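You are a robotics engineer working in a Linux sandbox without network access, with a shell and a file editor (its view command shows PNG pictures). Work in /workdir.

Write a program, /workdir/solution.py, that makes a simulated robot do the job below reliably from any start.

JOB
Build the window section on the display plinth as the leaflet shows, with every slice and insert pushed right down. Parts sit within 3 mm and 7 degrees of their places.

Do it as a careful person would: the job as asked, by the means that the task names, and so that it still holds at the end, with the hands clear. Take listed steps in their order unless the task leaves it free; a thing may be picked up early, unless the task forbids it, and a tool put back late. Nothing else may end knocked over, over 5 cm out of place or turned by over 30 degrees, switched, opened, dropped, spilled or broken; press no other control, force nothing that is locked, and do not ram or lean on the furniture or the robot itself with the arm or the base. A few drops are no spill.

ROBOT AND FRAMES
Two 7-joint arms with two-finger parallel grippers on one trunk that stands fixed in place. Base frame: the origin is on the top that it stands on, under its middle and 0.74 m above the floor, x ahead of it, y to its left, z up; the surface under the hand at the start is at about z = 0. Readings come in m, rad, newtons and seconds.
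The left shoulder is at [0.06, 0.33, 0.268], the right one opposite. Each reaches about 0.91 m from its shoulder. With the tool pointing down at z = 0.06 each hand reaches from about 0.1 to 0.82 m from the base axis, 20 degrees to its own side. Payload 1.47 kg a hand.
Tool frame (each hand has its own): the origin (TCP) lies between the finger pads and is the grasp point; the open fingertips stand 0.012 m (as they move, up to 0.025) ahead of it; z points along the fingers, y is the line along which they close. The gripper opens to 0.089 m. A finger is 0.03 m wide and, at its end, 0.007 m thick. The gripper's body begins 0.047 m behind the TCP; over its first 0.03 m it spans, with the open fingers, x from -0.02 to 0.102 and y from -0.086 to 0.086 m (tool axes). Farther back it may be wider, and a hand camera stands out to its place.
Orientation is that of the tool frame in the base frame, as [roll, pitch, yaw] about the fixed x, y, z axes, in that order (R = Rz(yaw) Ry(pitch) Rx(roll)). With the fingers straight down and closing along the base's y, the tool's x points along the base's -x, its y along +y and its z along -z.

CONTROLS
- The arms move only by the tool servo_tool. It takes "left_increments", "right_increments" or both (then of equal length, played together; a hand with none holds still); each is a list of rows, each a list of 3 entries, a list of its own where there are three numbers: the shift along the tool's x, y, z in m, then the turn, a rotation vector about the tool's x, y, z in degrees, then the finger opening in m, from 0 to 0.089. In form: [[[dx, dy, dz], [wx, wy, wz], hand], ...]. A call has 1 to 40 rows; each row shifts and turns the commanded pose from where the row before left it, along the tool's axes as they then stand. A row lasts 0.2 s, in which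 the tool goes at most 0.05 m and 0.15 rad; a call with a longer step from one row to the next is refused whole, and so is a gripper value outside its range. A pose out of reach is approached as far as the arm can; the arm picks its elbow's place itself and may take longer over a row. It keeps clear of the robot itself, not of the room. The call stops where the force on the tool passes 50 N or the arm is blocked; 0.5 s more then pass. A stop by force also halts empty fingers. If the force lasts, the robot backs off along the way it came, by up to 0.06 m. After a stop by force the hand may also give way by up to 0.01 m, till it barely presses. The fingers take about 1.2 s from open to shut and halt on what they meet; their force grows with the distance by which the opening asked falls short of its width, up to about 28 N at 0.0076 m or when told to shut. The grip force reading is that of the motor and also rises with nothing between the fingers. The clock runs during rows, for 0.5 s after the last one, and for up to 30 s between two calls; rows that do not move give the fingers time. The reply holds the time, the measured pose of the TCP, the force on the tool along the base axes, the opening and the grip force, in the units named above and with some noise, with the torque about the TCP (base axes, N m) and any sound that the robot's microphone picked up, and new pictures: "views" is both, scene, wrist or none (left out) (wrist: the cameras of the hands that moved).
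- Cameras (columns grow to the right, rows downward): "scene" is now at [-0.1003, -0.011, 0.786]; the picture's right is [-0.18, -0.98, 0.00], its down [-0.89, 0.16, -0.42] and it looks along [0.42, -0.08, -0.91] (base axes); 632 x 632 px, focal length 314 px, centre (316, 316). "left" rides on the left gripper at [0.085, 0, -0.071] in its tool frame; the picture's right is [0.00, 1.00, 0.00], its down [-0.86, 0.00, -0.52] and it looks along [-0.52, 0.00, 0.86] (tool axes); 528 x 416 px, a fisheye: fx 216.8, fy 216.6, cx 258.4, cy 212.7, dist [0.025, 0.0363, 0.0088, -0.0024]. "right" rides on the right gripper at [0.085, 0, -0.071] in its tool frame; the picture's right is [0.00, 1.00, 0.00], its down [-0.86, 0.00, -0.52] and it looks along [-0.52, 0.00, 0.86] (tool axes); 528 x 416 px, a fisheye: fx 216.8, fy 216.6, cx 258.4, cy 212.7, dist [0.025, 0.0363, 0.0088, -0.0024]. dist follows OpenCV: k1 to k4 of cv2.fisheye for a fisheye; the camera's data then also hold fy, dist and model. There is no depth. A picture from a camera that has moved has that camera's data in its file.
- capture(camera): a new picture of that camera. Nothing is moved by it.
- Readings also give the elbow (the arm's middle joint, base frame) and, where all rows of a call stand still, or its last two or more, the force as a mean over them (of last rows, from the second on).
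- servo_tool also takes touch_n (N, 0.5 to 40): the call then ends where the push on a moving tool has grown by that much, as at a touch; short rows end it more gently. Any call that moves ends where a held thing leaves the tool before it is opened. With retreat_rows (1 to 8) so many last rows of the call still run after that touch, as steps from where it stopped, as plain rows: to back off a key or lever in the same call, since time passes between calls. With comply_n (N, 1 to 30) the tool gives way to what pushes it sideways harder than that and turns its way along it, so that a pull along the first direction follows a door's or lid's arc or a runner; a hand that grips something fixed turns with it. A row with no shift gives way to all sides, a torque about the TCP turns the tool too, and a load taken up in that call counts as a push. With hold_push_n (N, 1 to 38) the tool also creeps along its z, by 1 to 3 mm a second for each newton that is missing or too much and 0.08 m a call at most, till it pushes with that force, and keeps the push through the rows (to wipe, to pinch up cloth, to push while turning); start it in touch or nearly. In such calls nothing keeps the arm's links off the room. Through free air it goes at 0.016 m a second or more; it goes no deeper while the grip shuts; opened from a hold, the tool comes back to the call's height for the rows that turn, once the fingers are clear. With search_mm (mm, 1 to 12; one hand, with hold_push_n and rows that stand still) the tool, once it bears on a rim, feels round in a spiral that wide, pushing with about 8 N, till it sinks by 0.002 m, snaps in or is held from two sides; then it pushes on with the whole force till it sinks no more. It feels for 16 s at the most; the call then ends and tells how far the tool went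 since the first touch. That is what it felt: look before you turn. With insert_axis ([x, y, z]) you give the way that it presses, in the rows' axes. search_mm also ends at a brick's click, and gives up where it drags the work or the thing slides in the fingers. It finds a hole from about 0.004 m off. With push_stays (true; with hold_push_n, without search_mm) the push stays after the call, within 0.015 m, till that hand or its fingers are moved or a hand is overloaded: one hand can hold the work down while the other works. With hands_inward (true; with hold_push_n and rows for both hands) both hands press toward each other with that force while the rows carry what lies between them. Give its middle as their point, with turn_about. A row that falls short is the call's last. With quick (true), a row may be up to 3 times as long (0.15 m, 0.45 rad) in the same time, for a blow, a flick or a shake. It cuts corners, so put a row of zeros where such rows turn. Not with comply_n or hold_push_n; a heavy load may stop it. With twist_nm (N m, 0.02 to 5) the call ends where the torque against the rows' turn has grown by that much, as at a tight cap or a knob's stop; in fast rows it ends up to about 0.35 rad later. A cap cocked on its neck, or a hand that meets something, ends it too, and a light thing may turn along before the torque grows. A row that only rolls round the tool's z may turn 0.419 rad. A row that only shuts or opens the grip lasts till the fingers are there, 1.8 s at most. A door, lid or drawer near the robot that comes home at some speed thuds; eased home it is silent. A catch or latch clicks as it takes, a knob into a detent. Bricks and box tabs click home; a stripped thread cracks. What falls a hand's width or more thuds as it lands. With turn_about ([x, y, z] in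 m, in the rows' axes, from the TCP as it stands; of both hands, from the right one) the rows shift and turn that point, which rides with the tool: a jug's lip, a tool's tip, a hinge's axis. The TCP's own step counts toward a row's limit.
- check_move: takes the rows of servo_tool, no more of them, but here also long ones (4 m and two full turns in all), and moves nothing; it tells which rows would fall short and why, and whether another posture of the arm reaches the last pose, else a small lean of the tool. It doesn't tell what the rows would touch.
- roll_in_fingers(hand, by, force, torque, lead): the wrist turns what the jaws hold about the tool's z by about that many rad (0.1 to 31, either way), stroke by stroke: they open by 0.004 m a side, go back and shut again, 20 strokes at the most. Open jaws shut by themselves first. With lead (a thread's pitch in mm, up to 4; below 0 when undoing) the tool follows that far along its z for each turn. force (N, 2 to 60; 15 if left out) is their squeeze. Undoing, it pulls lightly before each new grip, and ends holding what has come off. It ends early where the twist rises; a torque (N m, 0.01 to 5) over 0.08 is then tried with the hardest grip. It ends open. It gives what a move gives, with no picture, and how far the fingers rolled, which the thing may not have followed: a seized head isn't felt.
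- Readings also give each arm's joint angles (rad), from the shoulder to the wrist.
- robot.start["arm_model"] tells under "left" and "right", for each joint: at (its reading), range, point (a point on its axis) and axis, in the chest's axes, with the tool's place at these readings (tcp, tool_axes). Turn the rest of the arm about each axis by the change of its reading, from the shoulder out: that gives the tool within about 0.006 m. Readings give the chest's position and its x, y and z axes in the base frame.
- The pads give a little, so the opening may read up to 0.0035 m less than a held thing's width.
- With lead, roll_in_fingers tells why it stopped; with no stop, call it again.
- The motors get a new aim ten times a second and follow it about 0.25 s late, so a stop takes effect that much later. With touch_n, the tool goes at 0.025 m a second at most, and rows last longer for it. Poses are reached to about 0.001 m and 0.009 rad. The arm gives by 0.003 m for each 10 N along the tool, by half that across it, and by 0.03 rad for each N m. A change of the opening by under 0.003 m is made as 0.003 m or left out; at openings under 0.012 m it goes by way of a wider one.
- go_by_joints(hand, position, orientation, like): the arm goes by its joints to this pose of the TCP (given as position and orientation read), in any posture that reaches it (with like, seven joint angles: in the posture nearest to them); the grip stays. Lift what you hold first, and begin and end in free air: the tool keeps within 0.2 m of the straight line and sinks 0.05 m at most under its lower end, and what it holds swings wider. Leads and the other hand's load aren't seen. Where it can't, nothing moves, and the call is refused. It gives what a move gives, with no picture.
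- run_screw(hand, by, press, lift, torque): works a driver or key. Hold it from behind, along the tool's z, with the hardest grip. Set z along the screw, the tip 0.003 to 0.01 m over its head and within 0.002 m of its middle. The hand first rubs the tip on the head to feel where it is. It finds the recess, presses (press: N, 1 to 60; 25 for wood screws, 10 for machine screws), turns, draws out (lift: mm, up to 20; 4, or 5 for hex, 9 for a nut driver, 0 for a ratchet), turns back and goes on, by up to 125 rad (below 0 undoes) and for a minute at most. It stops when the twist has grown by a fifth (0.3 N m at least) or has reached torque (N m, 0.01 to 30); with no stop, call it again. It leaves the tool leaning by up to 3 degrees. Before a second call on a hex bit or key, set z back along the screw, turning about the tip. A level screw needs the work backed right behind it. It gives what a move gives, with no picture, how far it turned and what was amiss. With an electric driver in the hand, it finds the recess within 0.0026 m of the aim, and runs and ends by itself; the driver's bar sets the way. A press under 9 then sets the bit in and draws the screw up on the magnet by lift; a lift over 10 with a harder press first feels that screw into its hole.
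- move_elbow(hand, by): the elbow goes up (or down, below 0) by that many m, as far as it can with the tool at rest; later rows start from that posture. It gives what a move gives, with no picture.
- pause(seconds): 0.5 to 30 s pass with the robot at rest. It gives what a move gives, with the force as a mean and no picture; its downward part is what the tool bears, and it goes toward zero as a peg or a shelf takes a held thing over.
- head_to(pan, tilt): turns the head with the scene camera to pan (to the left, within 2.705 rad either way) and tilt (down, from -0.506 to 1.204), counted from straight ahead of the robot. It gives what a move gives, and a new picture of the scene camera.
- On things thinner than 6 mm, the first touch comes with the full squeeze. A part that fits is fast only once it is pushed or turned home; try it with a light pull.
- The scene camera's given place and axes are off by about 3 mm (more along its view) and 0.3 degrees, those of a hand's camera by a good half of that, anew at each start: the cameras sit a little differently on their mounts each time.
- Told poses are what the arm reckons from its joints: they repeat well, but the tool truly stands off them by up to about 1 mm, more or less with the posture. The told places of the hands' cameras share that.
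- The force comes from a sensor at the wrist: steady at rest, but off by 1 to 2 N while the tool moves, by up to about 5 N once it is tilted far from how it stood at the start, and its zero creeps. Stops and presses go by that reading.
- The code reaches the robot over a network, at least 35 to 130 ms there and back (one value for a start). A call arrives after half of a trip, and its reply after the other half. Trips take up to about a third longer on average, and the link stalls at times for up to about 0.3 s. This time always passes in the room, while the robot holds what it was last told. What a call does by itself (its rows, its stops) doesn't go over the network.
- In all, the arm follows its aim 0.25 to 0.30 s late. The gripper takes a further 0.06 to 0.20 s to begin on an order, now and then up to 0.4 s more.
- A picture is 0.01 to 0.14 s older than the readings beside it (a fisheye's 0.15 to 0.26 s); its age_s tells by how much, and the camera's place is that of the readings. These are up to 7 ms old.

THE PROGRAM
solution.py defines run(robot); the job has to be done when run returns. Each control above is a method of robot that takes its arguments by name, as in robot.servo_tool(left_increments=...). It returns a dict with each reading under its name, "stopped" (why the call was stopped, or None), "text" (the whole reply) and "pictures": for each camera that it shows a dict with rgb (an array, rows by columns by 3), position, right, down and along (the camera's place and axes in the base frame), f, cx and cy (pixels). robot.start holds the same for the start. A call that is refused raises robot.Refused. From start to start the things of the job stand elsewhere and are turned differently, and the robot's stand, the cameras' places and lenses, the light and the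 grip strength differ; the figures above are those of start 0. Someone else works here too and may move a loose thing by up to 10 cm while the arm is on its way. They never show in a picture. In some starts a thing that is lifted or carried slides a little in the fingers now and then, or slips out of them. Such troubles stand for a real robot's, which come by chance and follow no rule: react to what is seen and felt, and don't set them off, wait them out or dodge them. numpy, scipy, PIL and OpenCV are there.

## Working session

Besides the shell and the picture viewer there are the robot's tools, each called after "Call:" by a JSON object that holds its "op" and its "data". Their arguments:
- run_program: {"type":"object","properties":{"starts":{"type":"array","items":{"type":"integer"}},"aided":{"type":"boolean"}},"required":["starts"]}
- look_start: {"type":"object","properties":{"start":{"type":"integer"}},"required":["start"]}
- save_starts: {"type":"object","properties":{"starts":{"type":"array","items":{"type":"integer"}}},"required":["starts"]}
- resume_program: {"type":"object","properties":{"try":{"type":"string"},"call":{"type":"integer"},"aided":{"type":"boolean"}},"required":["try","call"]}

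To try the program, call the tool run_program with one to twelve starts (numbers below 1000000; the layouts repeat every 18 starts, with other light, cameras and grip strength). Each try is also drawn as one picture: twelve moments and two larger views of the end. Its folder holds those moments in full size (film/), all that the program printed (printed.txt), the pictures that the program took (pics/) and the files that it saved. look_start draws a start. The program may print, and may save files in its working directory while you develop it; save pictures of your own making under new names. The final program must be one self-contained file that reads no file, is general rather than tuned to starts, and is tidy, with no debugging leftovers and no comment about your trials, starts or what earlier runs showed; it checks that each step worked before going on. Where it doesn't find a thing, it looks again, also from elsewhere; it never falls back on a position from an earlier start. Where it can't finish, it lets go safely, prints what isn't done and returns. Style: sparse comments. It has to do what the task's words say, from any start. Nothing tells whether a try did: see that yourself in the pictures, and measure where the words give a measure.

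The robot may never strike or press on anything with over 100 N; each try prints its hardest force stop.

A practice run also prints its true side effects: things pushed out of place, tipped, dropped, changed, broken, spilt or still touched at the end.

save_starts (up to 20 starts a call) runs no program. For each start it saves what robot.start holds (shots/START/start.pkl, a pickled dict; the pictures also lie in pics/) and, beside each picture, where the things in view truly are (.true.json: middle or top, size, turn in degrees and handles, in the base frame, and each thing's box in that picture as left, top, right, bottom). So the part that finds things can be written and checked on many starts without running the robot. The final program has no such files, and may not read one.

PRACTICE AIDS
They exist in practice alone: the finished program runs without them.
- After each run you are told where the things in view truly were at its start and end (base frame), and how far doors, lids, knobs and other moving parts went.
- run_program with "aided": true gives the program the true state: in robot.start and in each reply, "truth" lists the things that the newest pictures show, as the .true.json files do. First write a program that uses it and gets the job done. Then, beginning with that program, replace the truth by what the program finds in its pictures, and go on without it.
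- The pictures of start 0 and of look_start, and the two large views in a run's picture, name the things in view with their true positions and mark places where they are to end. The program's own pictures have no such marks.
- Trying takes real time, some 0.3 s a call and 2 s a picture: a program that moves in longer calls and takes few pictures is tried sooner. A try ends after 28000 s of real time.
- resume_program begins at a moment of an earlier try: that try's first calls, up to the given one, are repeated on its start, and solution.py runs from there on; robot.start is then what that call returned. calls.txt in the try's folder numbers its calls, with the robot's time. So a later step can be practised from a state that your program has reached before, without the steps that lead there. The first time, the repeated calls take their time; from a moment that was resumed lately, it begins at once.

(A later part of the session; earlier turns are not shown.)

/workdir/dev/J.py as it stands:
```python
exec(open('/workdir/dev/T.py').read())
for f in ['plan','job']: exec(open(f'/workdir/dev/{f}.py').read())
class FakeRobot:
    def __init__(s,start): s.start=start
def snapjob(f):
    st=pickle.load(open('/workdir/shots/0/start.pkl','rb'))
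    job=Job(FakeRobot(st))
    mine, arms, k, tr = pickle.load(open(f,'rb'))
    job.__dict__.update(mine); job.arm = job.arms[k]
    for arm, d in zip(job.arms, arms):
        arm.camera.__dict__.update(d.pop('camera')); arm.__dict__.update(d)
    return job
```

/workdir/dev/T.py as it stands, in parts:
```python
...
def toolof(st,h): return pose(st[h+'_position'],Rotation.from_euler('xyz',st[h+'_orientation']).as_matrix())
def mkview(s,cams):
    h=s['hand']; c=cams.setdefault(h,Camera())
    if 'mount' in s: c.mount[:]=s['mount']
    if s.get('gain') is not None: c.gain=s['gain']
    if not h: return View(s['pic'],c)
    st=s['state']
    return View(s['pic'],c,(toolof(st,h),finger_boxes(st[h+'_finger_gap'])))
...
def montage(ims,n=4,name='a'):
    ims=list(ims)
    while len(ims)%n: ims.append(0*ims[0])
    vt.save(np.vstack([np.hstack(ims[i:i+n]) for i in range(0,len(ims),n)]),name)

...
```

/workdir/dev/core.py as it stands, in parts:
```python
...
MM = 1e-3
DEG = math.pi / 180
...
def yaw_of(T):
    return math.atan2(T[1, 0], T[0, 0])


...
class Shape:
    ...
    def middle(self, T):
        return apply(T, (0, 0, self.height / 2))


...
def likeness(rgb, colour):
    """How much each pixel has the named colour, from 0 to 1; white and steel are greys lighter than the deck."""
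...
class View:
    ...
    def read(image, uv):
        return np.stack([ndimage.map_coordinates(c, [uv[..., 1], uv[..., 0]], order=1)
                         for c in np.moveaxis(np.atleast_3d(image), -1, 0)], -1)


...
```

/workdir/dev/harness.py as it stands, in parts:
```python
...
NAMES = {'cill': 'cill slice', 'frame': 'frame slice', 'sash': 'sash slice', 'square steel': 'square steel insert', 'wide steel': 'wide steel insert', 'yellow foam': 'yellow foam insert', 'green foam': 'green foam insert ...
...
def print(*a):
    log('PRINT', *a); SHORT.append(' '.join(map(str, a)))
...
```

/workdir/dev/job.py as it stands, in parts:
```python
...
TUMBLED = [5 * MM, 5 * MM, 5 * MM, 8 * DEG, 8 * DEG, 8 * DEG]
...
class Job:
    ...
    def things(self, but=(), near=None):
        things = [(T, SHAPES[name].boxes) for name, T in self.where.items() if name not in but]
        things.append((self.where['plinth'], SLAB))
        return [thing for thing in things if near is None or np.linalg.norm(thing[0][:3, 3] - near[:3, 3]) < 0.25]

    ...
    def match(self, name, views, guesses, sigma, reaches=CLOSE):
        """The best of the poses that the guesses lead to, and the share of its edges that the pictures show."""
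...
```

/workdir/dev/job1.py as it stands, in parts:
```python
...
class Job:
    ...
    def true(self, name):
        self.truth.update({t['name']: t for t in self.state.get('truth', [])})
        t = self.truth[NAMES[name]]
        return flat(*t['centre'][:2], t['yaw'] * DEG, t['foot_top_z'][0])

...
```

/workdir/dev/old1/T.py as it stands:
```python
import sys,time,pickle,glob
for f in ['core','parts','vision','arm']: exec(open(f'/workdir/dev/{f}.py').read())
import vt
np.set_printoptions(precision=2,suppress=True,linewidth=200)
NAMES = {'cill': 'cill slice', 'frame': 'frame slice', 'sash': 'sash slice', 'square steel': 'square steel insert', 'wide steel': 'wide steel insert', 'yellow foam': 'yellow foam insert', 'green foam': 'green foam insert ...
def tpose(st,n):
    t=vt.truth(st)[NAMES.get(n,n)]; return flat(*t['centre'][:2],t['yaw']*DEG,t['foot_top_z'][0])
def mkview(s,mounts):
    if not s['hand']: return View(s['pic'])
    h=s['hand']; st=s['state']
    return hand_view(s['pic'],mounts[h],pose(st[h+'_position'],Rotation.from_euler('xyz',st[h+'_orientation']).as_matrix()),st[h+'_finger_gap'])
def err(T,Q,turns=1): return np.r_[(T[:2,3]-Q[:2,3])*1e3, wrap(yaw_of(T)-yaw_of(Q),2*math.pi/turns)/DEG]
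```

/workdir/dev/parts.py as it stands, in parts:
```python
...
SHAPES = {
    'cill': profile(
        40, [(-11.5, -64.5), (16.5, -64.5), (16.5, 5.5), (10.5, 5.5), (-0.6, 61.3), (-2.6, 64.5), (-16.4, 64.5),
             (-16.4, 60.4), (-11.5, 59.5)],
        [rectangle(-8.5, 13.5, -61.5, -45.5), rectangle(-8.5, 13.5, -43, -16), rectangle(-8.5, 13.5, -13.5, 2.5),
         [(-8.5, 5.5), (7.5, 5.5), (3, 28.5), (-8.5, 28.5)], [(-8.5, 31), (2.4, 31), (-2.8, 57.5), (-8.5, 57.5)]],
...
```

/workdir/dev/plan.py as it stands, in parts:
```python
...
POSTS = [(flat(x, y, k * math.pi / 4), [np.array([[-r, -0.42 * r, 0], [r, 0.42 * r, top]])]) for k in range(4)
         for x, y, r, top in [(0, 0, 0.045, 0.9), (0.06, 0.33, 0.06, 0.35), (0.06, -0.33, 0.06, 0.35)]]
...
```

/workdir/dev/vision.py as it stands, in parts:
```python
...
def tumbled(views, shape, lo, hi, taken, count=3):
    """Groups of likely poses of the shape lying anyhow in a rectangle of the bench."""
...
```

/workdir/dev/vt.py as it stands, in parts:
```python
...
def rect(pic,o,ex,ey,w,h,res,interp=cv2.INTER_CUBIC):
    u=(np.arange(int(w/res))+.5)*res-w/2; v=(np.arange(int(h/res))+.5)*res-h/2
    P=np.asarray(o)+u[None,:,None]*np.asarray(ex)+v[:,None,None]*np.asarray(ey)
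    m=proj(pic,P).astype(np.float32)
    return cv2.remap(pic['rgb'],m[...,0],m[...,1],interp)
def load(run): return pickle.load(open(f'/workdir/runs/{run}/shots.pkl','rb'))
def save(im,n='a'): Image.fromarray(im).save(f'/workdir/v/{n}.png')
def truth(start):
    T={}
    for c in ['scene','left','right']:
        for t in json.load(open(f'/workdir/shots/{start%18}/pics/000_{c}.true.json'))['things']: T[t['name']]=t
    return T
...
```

```bash
cd /workdir/runs; ls | tail -20; ls 035_start0 | head -30; cat 035_start0/log.txt | cut -c1-200 | head -150
```

```text
028_start5
029_start2
029_start8
030_start2
030_start8
031_start0
031_start1
031_start12
031_start3
031_start4
031_start6
032_start2
032_start8
033_start8
034_start0
034_start1
034_start3
034_start4
035_start0
035_start3
calls.txt
film
film.png
log.txt
pics
printed.txt
shots.pkl
solution.py
[61 86]   match prepare leaflet 18 q 0.49 moved [-0.6 -0.9  1.8 -0.  -0.2 -0.1] err [-25.7   2.6  -0.5] -0.2
[61 86]   locate holder q 0.58 [ 418.2 -113.4   -0. ] err [ 0.2 -0.4 -0. ] yaw 0.1 tilt 0/0
[61 86]   locate sash q 0.69 [ 64.1 163.7   0.2] err [-1.9  0.7  0.2] yaw 0.1 tilt 0/0
[61 86]   locate frame q 0.76 [ 192.7 -376.6   -0.2] err [-0.3 -0.6 -0.2] yaw 0.2 tilt 0/0
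[61 86]   locate cill q 0.64 [299.   53.5   0.2] err [-1.   1.6  0.2] yaw -0.2 tilt 0/0
[61 86]   locate glazing q 0.68 [ 381.  -364.2   -0. ] err [ 0.  -0.2 -0.5] yaw -0.3 tilt 0/0
[61 86]   locate bead q 0.74 [ 305.9 -449.8   -0. ] err [-0.1  0.2 -0. ] yaw -0.3 tilt 0/0
[61 86]   locate square steel q 0.69 [ 401.1 -464.8    0. ] err [0.1 0.2 0. ] yaw 0.4 tilt 0/0
[61 86]   locate wide steel q 0.68 [351.  256.4   0. ] err [-2.   0.4  0. ] yaw -0.2 tilt 0/0
[61 86]   locate yellow foam q 0.57 [414.7 -71.1   5. ] err [-0.7 -0.2 -0. ] yaw 0.6 tilt 1/0
[61 86]   locate green foam q 0.58 [ 415.8 -112.7    5. ] err [-2.   0.4  0. ] yaw 0.3 tilt 0/0
[61 86]   locate bridge q 0.61 [ 417.3 -153.7    5. ] err [-2.2  0.6 -0.1] yaw -0.1 tilt 3/3
[61 86] right err [0.1 0.2 0. ] yaw -0.0 tilt 0/0 mount [ 0.8 -0.4  1.2]
[61 86] left err [-0.9  1.6  0. ] yaw 0.0 tilt 0/0 mount [ 0.5  1.2 -0.3]
[63 86] --- green foam left cost 0.7 w 0.0115 lean 0->-0 yaw 183->160 short 0 final True up 1
[70 129]   match take green foam 2 q 0.80 moved [ 1.   0.   0.   0.1  0.1 -0.4] err [-1.   0.4 -0. ] yaw -0.1 tilt 0/0
[78 140] DROPPED green foam
[90 159]   locate holder q 0.78 [ 417.4 -112.2   -0. ] err [-0.6  0.8 -0. ] yaw 0.1 tilt 0/0
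[90 159]   locate green foam q 0.17 [ 417.4 -111.     5. ] err [81.2 -6.3 20.9] yaw 73.8 tilt 2/90
[90 159]   locate green foam q 0.17 [ 417.4 -111.     5. ] err [81.2 -6.3 20.9] yaw 73.8 tilt 2/90
[90 159]   search green foam q 0.78 err [-0.6  1.4 -0.6] yaw -0.4 tilt 90/90
[102 180]   match find green foam 8 q 0.76 moved [   0.2   -0.1   80.1 -179.7   -0.1    0.2] err [-0.5  1.5 -0.5] yaw -0.3 tilt 90/90
[102 180] FOUND green foam [373.6 -89.3  23.3] err [-0.5  1.5 -0.5] yaw -0.3 tilt 90/90
[114 186] --- green foam left cost 9.9 w 0.041 lean 30->-60 yaw 18->45 short 0 final False up 1
[121 202]   match take green foam 2 q 0.71 moved [-0.2 -0.   0.2  0.4 -0.1 -0.2] err [-0.6  1.2 -0.2] yaw -0.2 tilt 89/90
[127 209] PRINT green foam the fingers missed it
[139 226]   locate holder q 0.71 [ 417.4 -111.9   -0. ] err [-0.6  1.1 -0. ] yaw 0.2 tilt 0/0
[139 226]   locate green foam q 0.22 [ 413.6 -111.3    5. ] err [74.9 -8.9 20.9] yaw 74.6 tilt 3/90
[139 226]   locate green foam q 0.22 [ 413.6 -111.3    5. ] err [74.9 -8.9 20.9] yaw 74.6 tilt 3/90
[139 226]   search green foam q 0.71 err [-0.5  1.4 -0.7] yaw 0.2 tilt 89/90
[151 246]   match find green foam 8 q 0.75 moved [ -0.2  -0.1  80.1 179.6   1.3   0.5] err [-0.6  1.3 -0.3] yaw 0.5 tilt 90/90
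[151 246] FOUND green foam [374.5 -88.6  23.5] err [-0.6  1.3 -0.3] yaw 0.5 tilt 90/90
[163 252] --- green foam left cost 9.9 w 0.041 lean 30->-60 yaw 18->45 short 0 final False up 1
[170 268]   match take green foam 2 q 0.70 moved [-0.3 -0.   0.3  0.9 -0.5 -0.3] err [-0.7  0.7  0.4] yaw 1.0 tilt 89/90
[177 277] PRINT green foam the fingers missed it
[189 294]   locate holder q 0.73 [ 417.6 -112.5    0. ] err [-0.4  0.5  0. ] yaw 0.3 tilt 0/0
[189 294]   locate green foam q 0.25 [ 417.5 -112.2    5. ] err [ 79.4 -10.7  21. ] yaw 75.1 tilt 1/90
[189 294]   locate green foam q 0.25 [ 417.5 -112.2    5. ] err [ 79.4 -10.7  21. ] yaw 75.1 tilt 1/90
[189 294]   search green foam q 0.69 err [-1.2  1.   0.6] yaw -0.4 tilt 91/90
[201 315]   match find green foam 8 q 0.68 moved [  0.2  -0.   -0.1  -0.5  -0.9 180. ] err [-1.2  1.   1. ] yaw -0.0 tilt 90/90
[201 315] FOUND green foam [374.8 -87.7  24.9] err [-1.2  1.   1. ] yaw -0.0 tilt 90/90
[213 321] --- green foam left cost 9.8 w 0.041 lean 30->-60 yaw 18->45 short 0 final False up 1
[220 337]   match take green foam 2 q 0.76 moved [-0.  -0.  -0.2  0.1  0.   0. ] err [-1.   1.1  1.1] yaw -0.1 tilt 90/90
[225 344] PRINT green foam the fingers missed it
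[237 361]   locate holder q 0.70 [ 417.6 -112.4    0. ] err [-0.4  0.6  0. ] yaw 0.3 tilt 0/0
[237 361]   locate green foam q 0.25 [ 418.  -112.1    5. ] err [ 78.8 -12.5  21. ] yaw 74.7 tilt 1/90
[237 361]   locate green foam q 0.25 [ 418.  -112.1    5. ] err [ 78.8 -12.5  21. ] yaw 74.7 tilt 1/90
[237 361]   search green foam q 0.73 err [-1.3  0.8  0.4] yaw -0.1 tilt 89/90
[249 382]   match find green foam 8 q 0.75 moved [  -0.2    0.8   -0.    -0.3    0.7 -179.5] err [-1.3  0.8  0.9] yaw 0.1 tilt 90/90
[249 382] FOUND green foam [375.7 -85.8  24.8] err [-1.3  0.8  0.9] yaw 0.1 tilt 90/90
[261 388] --- green foam left cost 9.8 w 0.041 lean 30->-60 yaw 18->45 short 0 final False up 1
[268 405]   match take green foam 2 q 0.76 moved [-0.1 -0.   0.   0.2 -0.1 -0.2] err [-1.3  0.7  1. ] yaw 0.1 tilt 90/90
[275 414] PRINT green foam it slipped out of the fingers
[287 432]   locate holder q 0.69 [ 417.8 -112.1    0. ] err [-0.2  0.9  0. ] yaw 0.1 tilt 0/0
[287 432]   locate green foam q 0.16 [ 417.7 -111.7    5. ] err [85.3 -3.8 21. ] yaw 72.9 tilt 1/90
[287 432]   locate green foam q 0.16 [ 417.7 -111.7    5. ] err [85.3 -3.8 21. ] yaw 72.9 tilt 1/90
[287 432]   search green foam q 0.68 err [-1.2  1.3  0.5] yaw -0.1 tilt 91/90
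[299 453]   match find green foam 8 q 0.68 moved [  0.5   0.2   0.   -0.7  -0.7 179.6] err [-1.1  1.1  0.6] yaw 0.4 tilt 90/90
[299 453] FOUND green foam [369.3 -92.9  24.5] err [-1.1  1.1  0.6] yaw 0.4 tilt 90/90
[311 459] --- green foam left cost 10.1 w 0.041 lean 30->-60 yaw 20->45 short 0 final False up 1
[318 475]   match take green foam 2 q 0.77 moved [-0.4 -0.   0.1  0.6  0.1 -0.4] err [-1.1  0.8  1. ] yaw 0.4 tilt 89/90
[323 482] PRINT green foam the fingers missed it
[335 499]   locate holder q 0.70 [ 417.7 -112.4    0. ] err [-0.3  0.6  0. ] yaw 0.2 tilt 0/0
[335 499]   locate green foam q 0.27 [ 418.  -112.8    5. ] err [84.1 -4.9 21. ] yaw 72.2 tilt 2/90
[335 499]   locate green foam q 0.27 [ 418.  -112.8    5. ] err [84.1 -4.9 21. ] yaw 72.2 tilt 2/90
[335 499]   search green foam q 0.69 err [-0.6  1.1  0.7] yaw -0.6 tilt 90/90
[347 520]   match find green foam 8 q 0.70 moved [ -0.3   0.   80.1 179.9   0.2   0.7] err [-0.7  1.1  0.8] yaw -0.2 tilt 90/90
[347 520] FOUND green foam [369.9 -92.3  24.7] err [-0.7  1.1  0.8] yaw -0.2 tilt 90/90
[359 526] --- green foam left cost 10.1 w 0.041 lean 30->-60 yaw 20->45 short 0 final False up 1
[366 542]   match take green foam 2 q 0.77 moved [-0.3 -0.  -0.2  0.6  0.1  0.3] err [-0.5  0.9  1.2] yaw -0.2 tilt 89/90
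[373 550] PRINT green foam the fingers missed it
[377 556] --- yellow foam right cost 0.7 w 0.012 lean -14->-15 yaw -176->-76 short 0 final True up 1
[384 570]   match take yellow foam 2 q 0.69 moved [ 1.2 -0.9  0.   0.7 -0.1 -1.7] err [-0.1 -0.5  0. ] yaw -1.0 tilt 1/0
[392 582] DROPPED yellow foam
[404 601]   locate holder q 0.71 [ 418.3 -113.4   -0. ] err [ 0.3 -0.4 -0. ] yaw 0.1 tilt 0/0
[404 601]   locate yellow foam q 0.16 [415.8 -71.2   5. ] err [ 35.4   9.2 -11. ] yaw -38.6 tilt 1/77
[404 601]   locate yellow foam q 0.16 [415.8 -71.2   5. ] err [ 35.4   9.2 -11. ] yaw -38.6 tilt 1/77
[404 601]   search yellow foam q 0.77 err [ 0.3 -0.2 -0.3] yaw -0.2 tilt 76/77
[416 622]   match find yellow foam 8 q 0.78 moved [  0.    0.   70.1 179.8  -0.1  -0. ] err [ 0.3 -0.3 -0.3] yaw -0.5 tilt 104/77
[416 622] FOUND yellow foam [411.3 -66.5  42.4] err [ 0.3 -0.3 -0.3] yaw -0.5 tilt 76/77
[420 631] --- yellow foam left cost 5.5 w 0.012 lean 16->-60 yaw 25->45 short 0 final False up 1
[427 644]   match take yellow foam 2 q 0.69 moved [-0.1  1.3  0.8  0.3  1.4  0.3] err [-0.7  0.6  0.6] yaw -0.9 tilt 75/77
[434 654]   track yellow foam slid [-0.5  0.  -0.   0.  -2.  -0. ] q None err [0.  0.8 1.4] yaw -0.2 tilt 77/76 gap 7.00
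[436 658]   track yellow foam slid [ 0.   0.   0.9 -0.   0.2  0. ] q None err [-0.2  0.4  0.7] yaw -0.1 tilt 2/1 gap 7.00
[438 661]   track yellow foam slid [ 0.  0. -0.  0.  0.  0.] q None err [-0.4  0.1 -0. ] yaw -0.2 tilt 0/1 gap 7.00
[438 661]   sight yellow foam [0. 0. 0. 0. 0. 0.] q [0.69]
[448 675]    creep 0.7:3 0.6:5 0.6:8 0.6:10 0.6:13 side [-2.   0.5] xy [ 0.5 -0.1] gap 7.40
[448 675]    lever [18.6 17.1] limit 12
[449 676]   track yellow foam slid [ 0.   0.  -0.  -0.   0.2  0. ] q None err [-0.5 -0.1  0.6] yaw -0.2 tilt 0/0 gap 7.40
[464 698]   locate holder q 0.11 [450.8 154.   -0. ] err [ 32.8 267.   -0. ] yaw -48.3 tilt 0/0
[464 698]   locate yellow foam q 0.21 [415.1 -71.1   5. ] err [ -46.5 -230.9    5. ] yaw -41.9 tilt 1/0
[464 698]   locate yellow foam q 0.21 [415.1 -71.1   5. ] err [ -46.5 -230.9    5. ] yaw -41.9 tilt 1/0
[464 698]   search yellow foam q 0.79 err [-1.7  0.5  1.1] yaw -0.1 tilt 0/0
[464 698] FOUND yellow foam [459.2 160.6   1.1] err [-1.7  0.5  1.1] yaw -0.1 tilt 0/0
[468 709] --- bead right cost 0.0 w 0.02 lean 0->0 yaw -171->-180 short 0 final True up 1
[470 714]   match take bead 1 q 0.82 moved [0.6 0.2 0.  0.  0.  1.4] err [ 0.2 -0.3 -0. ] yaw 1.2 tilt 0/0
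[481 730] DROPPED bead
[493 748]   locate bead q 0.71 [ 283.4 -450.1   -0.1] err [-0.6 -0.1 -0.1] yaw -0.5 tilt 0/0
[493 748]   search bead q 0.71 err [-0.6 -0.1 -0.1] yaw -0.5 tilt 0/0
[493 748] FOUND bead [ 283.4 -450.1   -0.1] err [-0.6 -0.1 -0.1] yaw -0.5 tilt 0/0
[495 748] --- glazing right cost 0.0 w 0.028 lean -0->0 yaw -142->-90 short 0 final True up 1
[497 758]   match take glazing 1 q 0.85 moved [ 0.3  0.3  0.  -0.  -0.  -0.1] err [ 0.  -0.6 -0.5] yaw -0.5 tilt 0/0
[508 775] DROPPED glazing
[520 796]   locate glazing q 0.16 [ 474.5 -309.    -0. ] err [102.5  42.   23.5] yaw -131.3 tilt 0/90
[520 796]   locate glazing q 0.17 [ 476.4 -313.4   18. ] err [104.4  37.6  41.5] yaw -131.7 tilt 0/90
[520 796]   search glazing q 0.17 err [104.4  37.6  41.5] yaw -131.7 tilt 0/90
[520 796] PRINT glazing it is not to be seen
[570 893]   locate glazing q 0.28 [709.8 280.3   0. ] err [337.8 631.3  23.5] yaw 52.8 tilt 0/90
[570 893]   locate glazing q 0.26 [717.3 396.2  18. ] err [345.3 747.2  41.5] yaw 52.8 tilt 0/90
[570 893]   search glazing q 0.28 err [337.8 631.3  23.5] yaw 52.8 tilt 0/90
[575 928]    stop: stopped in row 4 (left hand): the arm was blocked (hand on something o z 170.80
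[575 929]    no go left [739.8 280.3 170. ] 180 circle
[577 929]    stop: stopped in row 7 (left hand): the arm was blocked (hand on something o z 170.80
[577 931]    no go left [709.8 250.3 170. ] 90 circle
[580 939]   locate glazing q 0.33 [735.  235.8  -0. ] err [363.  586.8  23.5] yaw -126.3 tilt 0/90
[580 939]   locate glazing q 0.20 [720.7 189.4  18. ] err [348.7 540.4  41.5] yaw -124.9 tilt 0/90
[580 939]   search glazing q 0.33 err [363.  586.8  23.5] yaw -126.3 tilt 0/90
[587 965]    no go left [777.4 193.4 165. ] 135 circle
[591 965]    no go left [777.4 278.2 165. ] -135 circle
[594 974]   match find glazing 4 q 0.32 moved [ -37.1    0.3   36.6 -127.2    1.9 -126.8] err [363.1 587.2  22.4] yaw 153.4 tilt 90/90
[594 974] PRINT glazing it is not to be seen
[644 1044]   locate glazing q 0.30 [709.8 281.5   0. ] err [337.8 632.5  23.5] yaw 53.4 tilt 0/90
[644 1044]   locate glazing q 0.30 [717.5 396.6  18. ] err [345.5 747.6  41.5] yaw -128.4 tilt 0/90
[644 1044]   search glazing q 0.30 err [345.5 747.6  41.5] yaw -128.4 tilt 0/90
[651 1083]    stop: stopped in row 12 (left hand): the arm was blocked (hand on something  z 171.90
[651 1086]    no go left [717.5 366.6 170. ] 90 circle
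[653 1086]    stop: stopped in row 7 (left hand): the arm was blocked (hand on something o z 171.00
[653 1089]    no go left [747.5 396.6 170. ] 180 circle
[655 1089]    stop: stopped in row 18 (left hand): the arm was blocked (hand on something  z 170.80
[655 1094]    no go left [717.5 426.6 170. ] -90 circle
[661 1098]    no go right [687.5 396.6 170. ] 0 circle
[665 1098]    no go right [717.5 426.6 170. ] -90 circle
[668 1098]    no go right [747.5 396.6 170. ] 180 circle
[671 1098]    no go right [717.5 366.6 170. ] 90 circle
[671 1098]   locate glazing q 0.36 [734.9 235.    0. ] err [362.9 586.   23.5] yaw 53.0 tilt 0/90
[671 1098]   locate glazing q 0.15 [592.3 467.4  18. ] err [220.3 818.4  41.5] yaw -37.0 tilt 0/90
[671 1098]   search glazing q 0.36 err [362.9 586.   23.5] yaw 53.0 tilt 0/90
[678 1116]    no go left [777.3 192.6 165. ] 135 circle
[682 1116]    no go left [777.3 277.4 165. ] -135 circle
[685 1126]   match find glazing 3 q 0.34 moved [ 37.9  -0.3  37.   -1.6 -90.9   0.3] err [363.1 585.6  22.5] yaw 178.9 tilt 91/90
[685 1126] PRINT glazing it is not to be seen
[735 1195]   locate glazing q 0.28 [709.8 246.1  -0. ] err [337.8 597.1  23.5] yaw -127.0 tilt 0/90
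[735 1195]   locate glazing q 0.29 [717.5 385.   18. ] err [345.5 736.   41.5] yaw 53.4 tilt 0/90
[735 1195]   search glazing q 0.29 err [345.5 736.   41.5] yaw 53.4 tilt 0/90
[742 1234]    stop: stopped in row 11 (left hand): the arm was blocked (hand on something  z 171.70
[742 1237]    no go left [717.5 355.  170. ] 90 circle
[744 1237]    stop: stopped in row 4 (left hand): the arm was blocked (hand on something o z 171.80
[744 1238]    no go left [747.5 385.  170. ] 180 circle
[746 1238]    stop: stopped in row 6 (left hand): the arm was blocked (hand on something o z 172.00
[746 1240]    no go left [717.5 415.  170. ] -90 circle
```

```bash
cd /workdir/dev; cat > t30.py <<'EOF'
exec(open('J.py').read())
run=sys.argv[1]; lo,hi=int(sys.argv[2]),int(sys.argv[3]); name=sys.argv[4]
S=[s for s in pickle.load(open(f'../runs/{run}/shots.pkl','rb')) if lo<s['call']<=hi]
print([(s['tag'],s['call']) for s in S])
cams={}; views=[mkview(s,cams) for s in S]
t=S[-1]['truth'][NAMES[name]]; print(t)
shape=SHAPES[name]; col=(shape.mark or [shape.colour])[0]
ims=[]
for v in views[:4]:
    im=np.clip(v.rgb,0,255).astype(np.uint8)[:360,60:460].copy(); ims.append(im)
for v in views[:4]:
    im=(likeness(cv2.GaussianBlur(v.rgb,(0,0),0.7),col)*255*(0.3+0.7*v.clear)).astype(np.uint8)[:360,60:460]; ims.append(np.dstack([im]*3))
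montage(ims)
EOF
python3 t30.py 035_start0 508 520 glazing
```

```text
[('around/circle glazing', 511), ('around/circle glazing', 514), ('around/circle glazing', 517), ('around/circle glazing', 520)]
{'name': 'glazing slice', 'centre': [0.372, -0.351, 0.014], 'size': [0.07, 0.028, 0.075], 'yaw': -143.0, 'tilt': 90, 'foot_top_z': [0.0, 0.028]}
```

View /workdir/v/a.png

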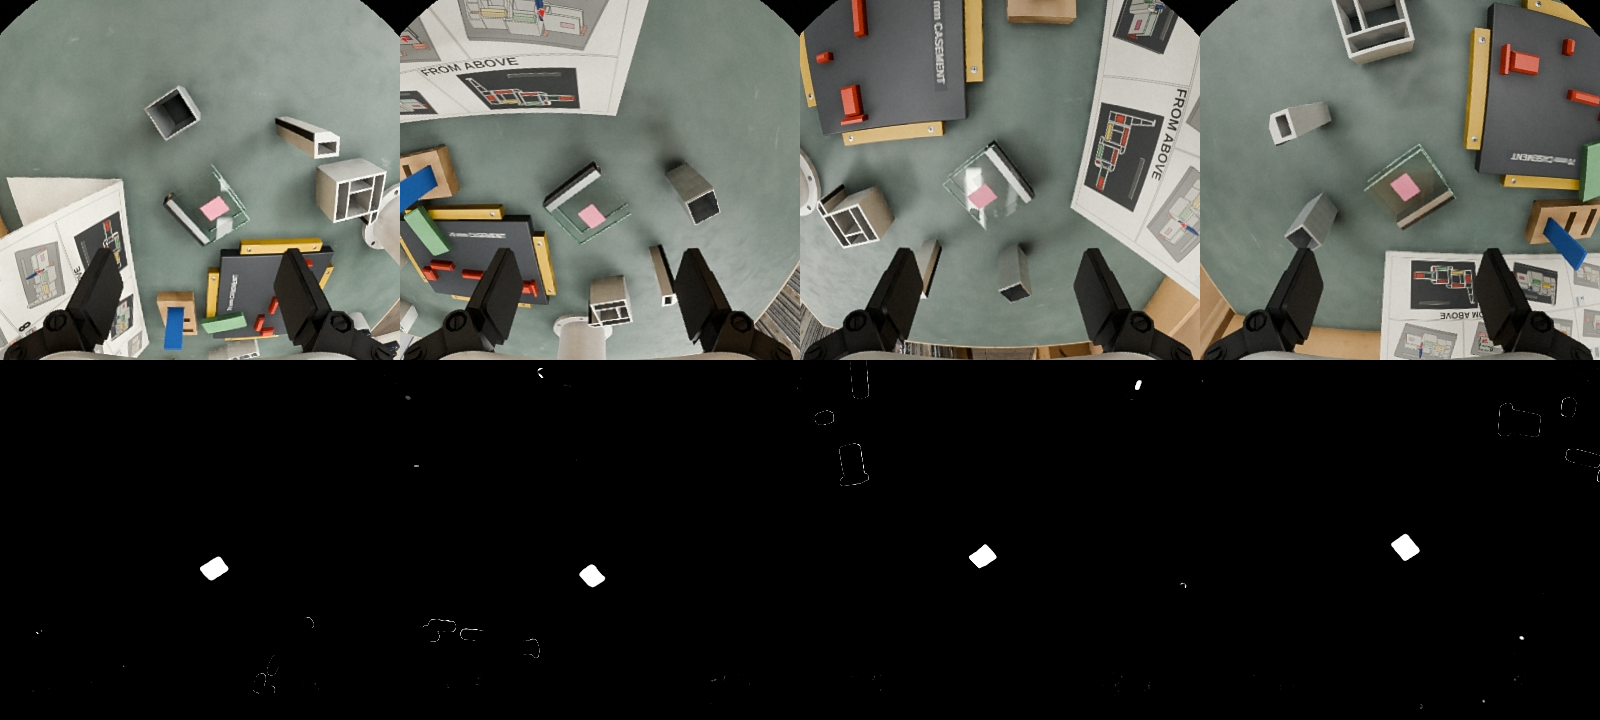

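```bash
cd /workdir/dev; cat > t31.py <<'EOF'
exec(open('J.py').read())
run=sys.argv[1]; lo,hi=int(sys.argv[2]),int(sys.argv[3]); name=sys.argv[4]
S=[s for s in pickle.load(open(f'../runs/{run}/shots.pkl','rb')) if lo<s['call']<=hi]
cams={}; views=[mkview(s,cams) for s in S]
t=S[-1]['truth'][NAMES[name]]; print(t)
shape=SHAPES[name]
job=Job(FakeRobot(pickle.load(open('/workdir/shots/0/start.pkl','rb')))); job.where=dict(S[0]['where'])
print(list(job.where))
p=np.mean([toolof(s['state'],s['hand'])[:3,3] for s in S[:4]],0); print(p)
area=p[:2]+[[-0.16],[0.16]]
F=tumbled(views,shape,*area,job.things([name])+POSTS)
print(len(F))
for G in F:
    T,q=job.match(name,views,G,TUMBLED)
    print(shape.middle(G[0])/MM, f'q {q:.2f} err {(shape.middle(T)-t["centre"])/MM} tilt {math.acos(T[2,2])/DEG:.0f}/{t["tilt"]} yaw {yaw_of(T)/DEG:.0f}/{t["yaw"]}')
EOF
python3 t31.py 035_start0 508 520 glazing; grep -n "square steel" ../runs/035_start0/log.txt | head -20 | cut -c1-170
```

```text
{'name': 'glazing slice', 'centre': [0.372, -0.351, 0.014], 'size': [0.07, 0.028, 0.075], 'yaw': -143.0, 'tilt': 90, 'foot_top_z': [0.0, 0.028]}
['leaflet', 'plinth', 'holder', 'sash', 'frame', 'cill', 'square steel', 'wide steel', 'bridge', 'yellow foam', 'bead']
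[ 0.4 -0.4  0.2]
3
[ 222.5 -550.7    8.7] q 0.07 err [-141.7 -171.3  -15.4] tilt 89/90 yaw -112/-143.0
[ 297.3 -538.3   33.1] q 0.05 err [ -71.5 -155.4   22.3] tilt 176/90 yaw -28/-143.0
[ 302.3 -571.9   13.1] q 0.06 err [ -83.5 -193.    -4.6] tilt 178/90 yaw 6/-143.0
8:[61 86]   locate square steel q 0.69 [ 401.1 -464.8    0. ] err [0.1 0.2 0. ] yaw 0.4 tilt 0/0
203:[963 1588] --- square steel right cost 1.0 w 0.031 lean -15->-15 yaw -149->-76 short 0 final True up 1
204:[965 1593]   match take square steel 1 q 0.58 moved [-0.4 -0.6  0.   0.  -0.  -0.1] err [ 0.  -0.5  0. ] yaw 0.3 tilt 0/0
205:[975 1609] DROPPED square steel
206:[987 1629]   locate square steel q 0.16 [ 476.3 -334.6   -0. ] err [ 92.3 131.4  22. ] yaw -28.5 tilt 0/90
207:[987 1629]   locate square steel q 0.17 [ 264.6 -408.4   18. ] err [-119.4   57.6   40. ] yaw -17.9 tilt 0/90
208:[987 1629]   search square steel q 0.17 err [-119.4   57.6   40. ] yaw -17.9 tilt 0/90
209:[987 1629] PRINT square steel it is not to be seen
210:[1037 1700]   locate square steel q 0.30 [707.2 422.2  -0. ] err [323.2 888.2  22. ] yaw -28.6 tilt 0/90
211:[1037 1700]   locate square steel q 0.27 [629.5 532.4  18. ] err [245.5 998.4  40. ] yaw -31.7 tilt 0/90
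212:[1037 1700]   search square steel q 0.30 err [323.2 888.2  22. ] yaw -28.6 tilt 0/90
217:[1047 1726]   locate square steel q 0.33 [597.  511.1  -0. ] err [213.  977.1  22. ] yaw -44.7 tilt 0/90
218:[1047 1726]   locate square steel q 0.32 [591.3 505.1  18. ] err [207.3 971.1  40. ] yaw -31.7 tilt 0/90
219:[1047 1726]   search square steel q 0.33 err [213.  977.1  22. ] yaw -44.7 tilt 0/90
220:[1059 1746]   match find square steel 6 q 0.19 moved [   0.7   -0.5   70.2 -117.4 -134.2   -3.4] err [212.  978.2  18.2] yaw -37.1 tilt 177/90
221:[1059 1746] PRINT square steel it is not to be seen
222:[1109 1815]   locate square steel q 0.32 [706.9 422.5  -0. ] err [322.9 888.5  22. ] yaw -30.1 tilt 0/90
223:[1109 1815]   locate square steel q 0.28 [628.1 531.9  18. ] err [244.1 997.9  40. ] yaw -32.5 tilt 0/90
224:[1109 1815]   search square steel q 0.32 err [322.9 888.5  22. ] yaw -30.1 tilt 0/90
227:[1122 1846]   locate square steel q 0.23 [744.4 581.   -0. ] err [ 360.4 1047.    22. ] yaw 28.2 tilt 0/90
```

```bash
cd /workdir/dev; cat > t32.py <<'EOF'
import pickle,numpy as np,sys
for run in sys.argv[1:]:
    S=pickle.load(open(f'../runs/{run}/shots.pkl','rb')); last=None
    for s in S:
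        e={k:float(np.abs(T[:3,:3].T@T[:3,:3]-np.eye(3)).max()) for k,T in s['where'].items()}
        k=max(e,key=e.get) if e else None
        if k and (last is None or abs(np.log10(e[k]+1e-20)-last)>2): print(run,s['call'],k,e[k]); last=np.log10(e[k]+1e-20)
EOF
python3 t32.py 035_start0 035_start3 034_start0 034_start4
```

```text
035_start0 8 leaflet 2.220446049250313e-16
035_start0 116 plinth 3.007594173709549e-13
035_start0 165 plinth 3.8600789231679755e-11
035_start0 215 plinth 4.941004605463206e-09
035_start0 263 plinth 6.324484914665973e-07
035_start0 313 plinth 8.095015596210065e-05
035_start0 361 plinth 0.01030853839552548
035_start3 8 leaflet 2.220446049250313e-16
035_start3 109 plinth 4.1522341120980855e-14
035_start3 207 plinth 5.455857987612944e-12
035_start3 291 plinth 6.984901546047695e-10
035_start3 393 plinth 8.940689566472315e-08
035_start3 533 plinth 1.1444147703265628e-05
035_start3 673 plinth 0.0014659159411554157
035_start3 780 plinth 0.20623027416405026
035_start3 857 plinth 402.4581583084456
035_start3 883 plinth 162782.1923554119
034_start0 8 leaflet 2.220446049250313e-16
034_start0 126 plinth 1.892930256985892e-13
034_start0 480 plinth 2.4365287565331073e-11
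034_start4 8 leaflet 2.220446049250313e-16
034_start4 116 plinth 4.1744385725905886e-14
034_start4 386 plinth 5.38946665074036e-12
```

```bash
cd /workdir/dev; cat vt.py | head -40; python3 - <<'EOF'
import json,glob
names={}
for f in sorted(glob.glob('/workdir/shots/*/pics/*.true.json')):
    d=json.load(open(f))
    L=d if isinstance(d,list) else d.get('things',d)
    for t in L:
        names.setdefault(t['name'],{})[f.split('/')[3]]=t
for n,v in names.items():
    import numpy as np
    C=np.array([t.get('centre',t.get('top')) for t in v.values()])
    print(n,len(v),C.min(0),C.max(0),list(v.values())[0].get('size'))
EOF
sed -n 573,578p ../runs/035_start0/calls.txt | cut -c1-250
```

```text
import numpy as np, cv2, pickle, math, json
from PIL import Image
def proj(pic,P):
    d=np.asarray(P,float)-pic['position']
    x=d@pic['right'];y=d@pic['down'];z=d@pic['along']
    if 'dist' in pic:
        r=np.hypot(x,y)+1e-12; t=np.arctan2(r,z);k=pic['dist'];t2=t*t
        td=t*(1+t2*(k[0]+t2*(k[1]+t2*(k[2]+t2*k[3]))))
        return np.stack([pic['f']*td*x/r+pic['cx'],pic['fy']*td*y/r+pic['cy']],-1)
    return np.stack([pic['f']*x/z+pic['cx'],pic['f']*y/z+pic['cy']],-1)
def rect(pic,o,ex,ey,w,h,res,interp=cv2.INTER_CUBIC):
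    u=(np.arange(int(w/res))+.5)*res-w/2; v=(np.arange(int(h/res))+.5)*res-h/2
    P=np.asarray(o)+u[None,:,None]*np.asarray(ex)+v[:,None,None]*np.asarray(ey)
    m=proj(pic,P).astype(np.float32)
    return cv2.remap(pic['rgb'],m[...,0],m[...,1],interp)
def load(run): return pickle.load(open(f'/workdir/runs/{run}/shots.pkl','rb'))
def save(im,n='a'): Image.fromarray(im).save(f'/workdir/v/{n}.png')
def truth(start):
    T={}
    for c in ['scene','left','right']:
        for t in json.load(open(f'/workdir/shots/{start%18}/pics/000_{c}.true.json'))['things']: T[t['name']]=t
    return T
def grid(im,w,h,res,step=10):
    im=im.copy()
    for k in range(-20,21):
        x=int(round((k*step*1e-3+w/2)/res)); y=int(round((h/2-k*step*1e-3)/res))
        if 0<=x<im.shape[1]:
            im[::3,x]=(0,255,255); cv2.putText(im,str(k*step),(x+2,12),0,0.45,(255,255,0),1)
        if 0<=y<im.shape[0]:
            im[y,::3]=(0,255,255); cv2.putText(im,str(k*step),(2,y-2),0,0.45,(255,255,0),1)
    return im
def topview(pic,t,w,h,res,z=None,dyaw=0):
    a=math.radians(t['yaw']+dyaw); ex=np.array([math.cos(a),math.sin(a),0]); ey=np.array([-math.sin(a),math.cos(a),0])
    return rect(pic,[*t['centre'][:2],t['foot_top_z'][1] if z is None else z],ex,-ey,w,h,res)
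cill slice 18 [0.216 0.015 0.02 ] [0.539 0.223 0.02 ] [0.033, 0.129, 0.04]
frame slice 18 [ 0.119 -0.411  0.025] [ 0.408 -0.224  0.025] [0.074, 0.07, 0.05]
sash slice 18 [0.066 0.122 0.03 ] [0.388 0.379 0.03 ] [0.086, 0.068, 0.06]
bead slice 18 [ 0.102 -0.509  0.045] [ 0.45  -0.253  0.045] [0.02, 0.022, 0.09]
glazing slice 18 [ 0.319 -0.388  0.038] [ 0.555 -0.224  0.038] [0.07, 0.028, 0.075]
square steel insert 18 [ 0.266 -0.538  0.037] [ 0.591 -0.289  0.037] [0.031, 0.031, 0.074]
wide steel insert 18 [0.268 0.207 0.042] [0.598 0.472 0.042] [0.041, 0.032, 0.084]
yellow foam insert 18 [ 0.328 -0.159  0.04 ] [0.546 0.109 0.04 ] [0.047, 0.012, 0.07]
green foam insert 18 [ 0.324 -0.2    0.045] [0.544 0.067 0.045] [0.041, 0.012, 0.08]
blue glazing bridge 18 [ 0.32  -0.238  0.052] [0.542 0.027 0.052] [0.005, 0.028, 0.094]
display plinth 17 [ 0.16  -0.15   0.016] [ 0.36  -0.05   0.016] [0.25, 0.18, 0.031]
insert holder 17 [ 0.324 -0.2    0.011] [0.544 0.067 0.011] [0.124, 0.062, 0.022]
leaflet 18 [ 0.503 -0.266  0.133] [0.709 0.076 0.133] [0.42, 0.193, 0.265]
573 927.5 s servo_tool
574 927.6 s check_move
575 928.8 s servo_tool
576 928.9 s check_move
577 930.8 s servo_tool
578 930.8 s check_move
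```

```bash
cd /workdir/dev; python3 - <<'EOF'
import cv2,numpy as np,glob
ims=[cv2.imread(f'/workdir/shots/{k}/pics/000_scene.png') for k in (0,1,2,3,7,11)]
ims=[cv2.resize(i,(520,520)) for i in ims]
cv2.imwrite('/workdir/v/a.png',np.vstack([np.hstack(ims[:3]),np.hstack(ims[3:])]))
EOF
```

```text
(no output)
```

View /workdir/v/a.png

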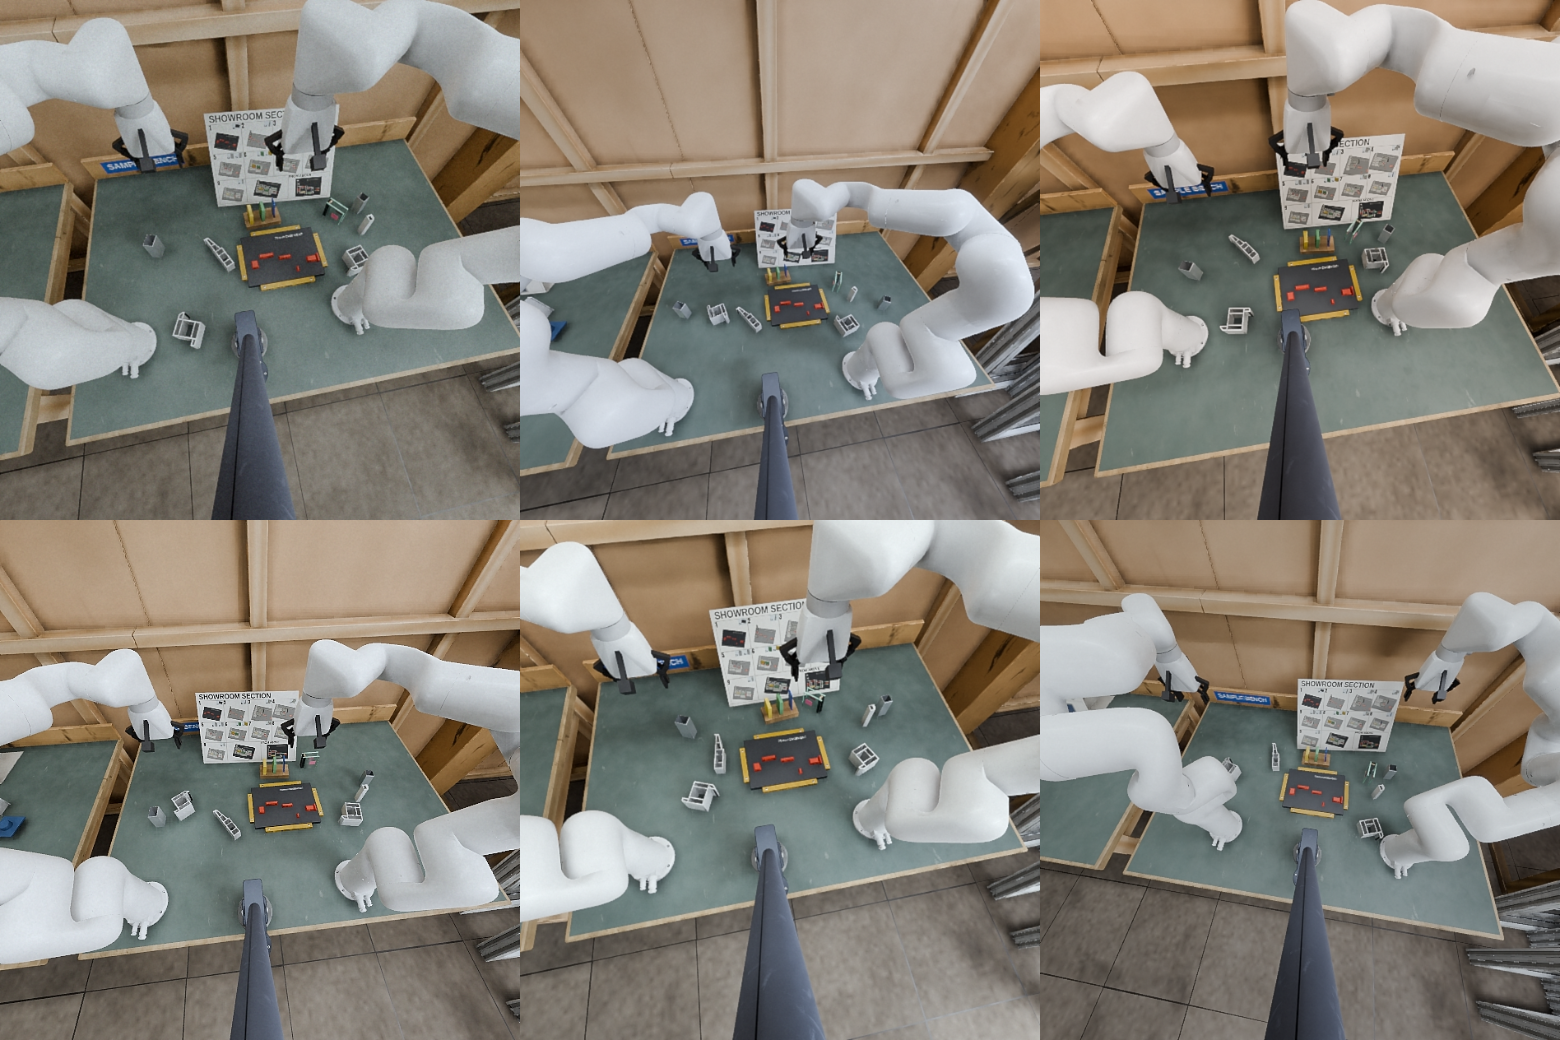

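```bash
cd /workdir/dev; python3 - <<'EOF'
import cv2,numpy as np,glob,pickle,vt
ims=[]
for k in (0,1,2,3,5,7,11,13):
    st=pickle.load(open(f'/workdir/shots/{k}/start.pkl','rb')); pic=st['pictures']['scene']
    t=vt.truth(k).get('display plinth')
    if not t: continue
    c=t['centre']; print(k,c)
    im=vt.rect(pic,[c[0]+0.1,c[1],0],[0,-1,0],[-1,0,0],1.6,1.2,0.004).copy()
    for d in (0.4,0.5,0.6):
        y=int((0.6+0.1-d)/0.004); im[y,::3]=(255,0,255)
    for d in (-0.6,0.6,0.7):
        x=int((0.8-d)/0.004); im[::3,x]=(255,0,255)
    ims.append(im)
while len(ims)%4: ims.append(0*ims[0])
vt.save(np.vstack([np.hstack(ims[:4]),np.hstack(ims[4:])]))
EOF
```

```text
0 [0.26, -0.15, 0.016]
1 [0.36, -0.15, 0.016]
2 [0.16, -0.1, 0.016]
3 [0.36, -0.15, 0.016]
5 [0.36, -0.15, 0.016]
7 [0.31, -0.1, 0.016]
13 [0.36, -0.15, 0.016]
```

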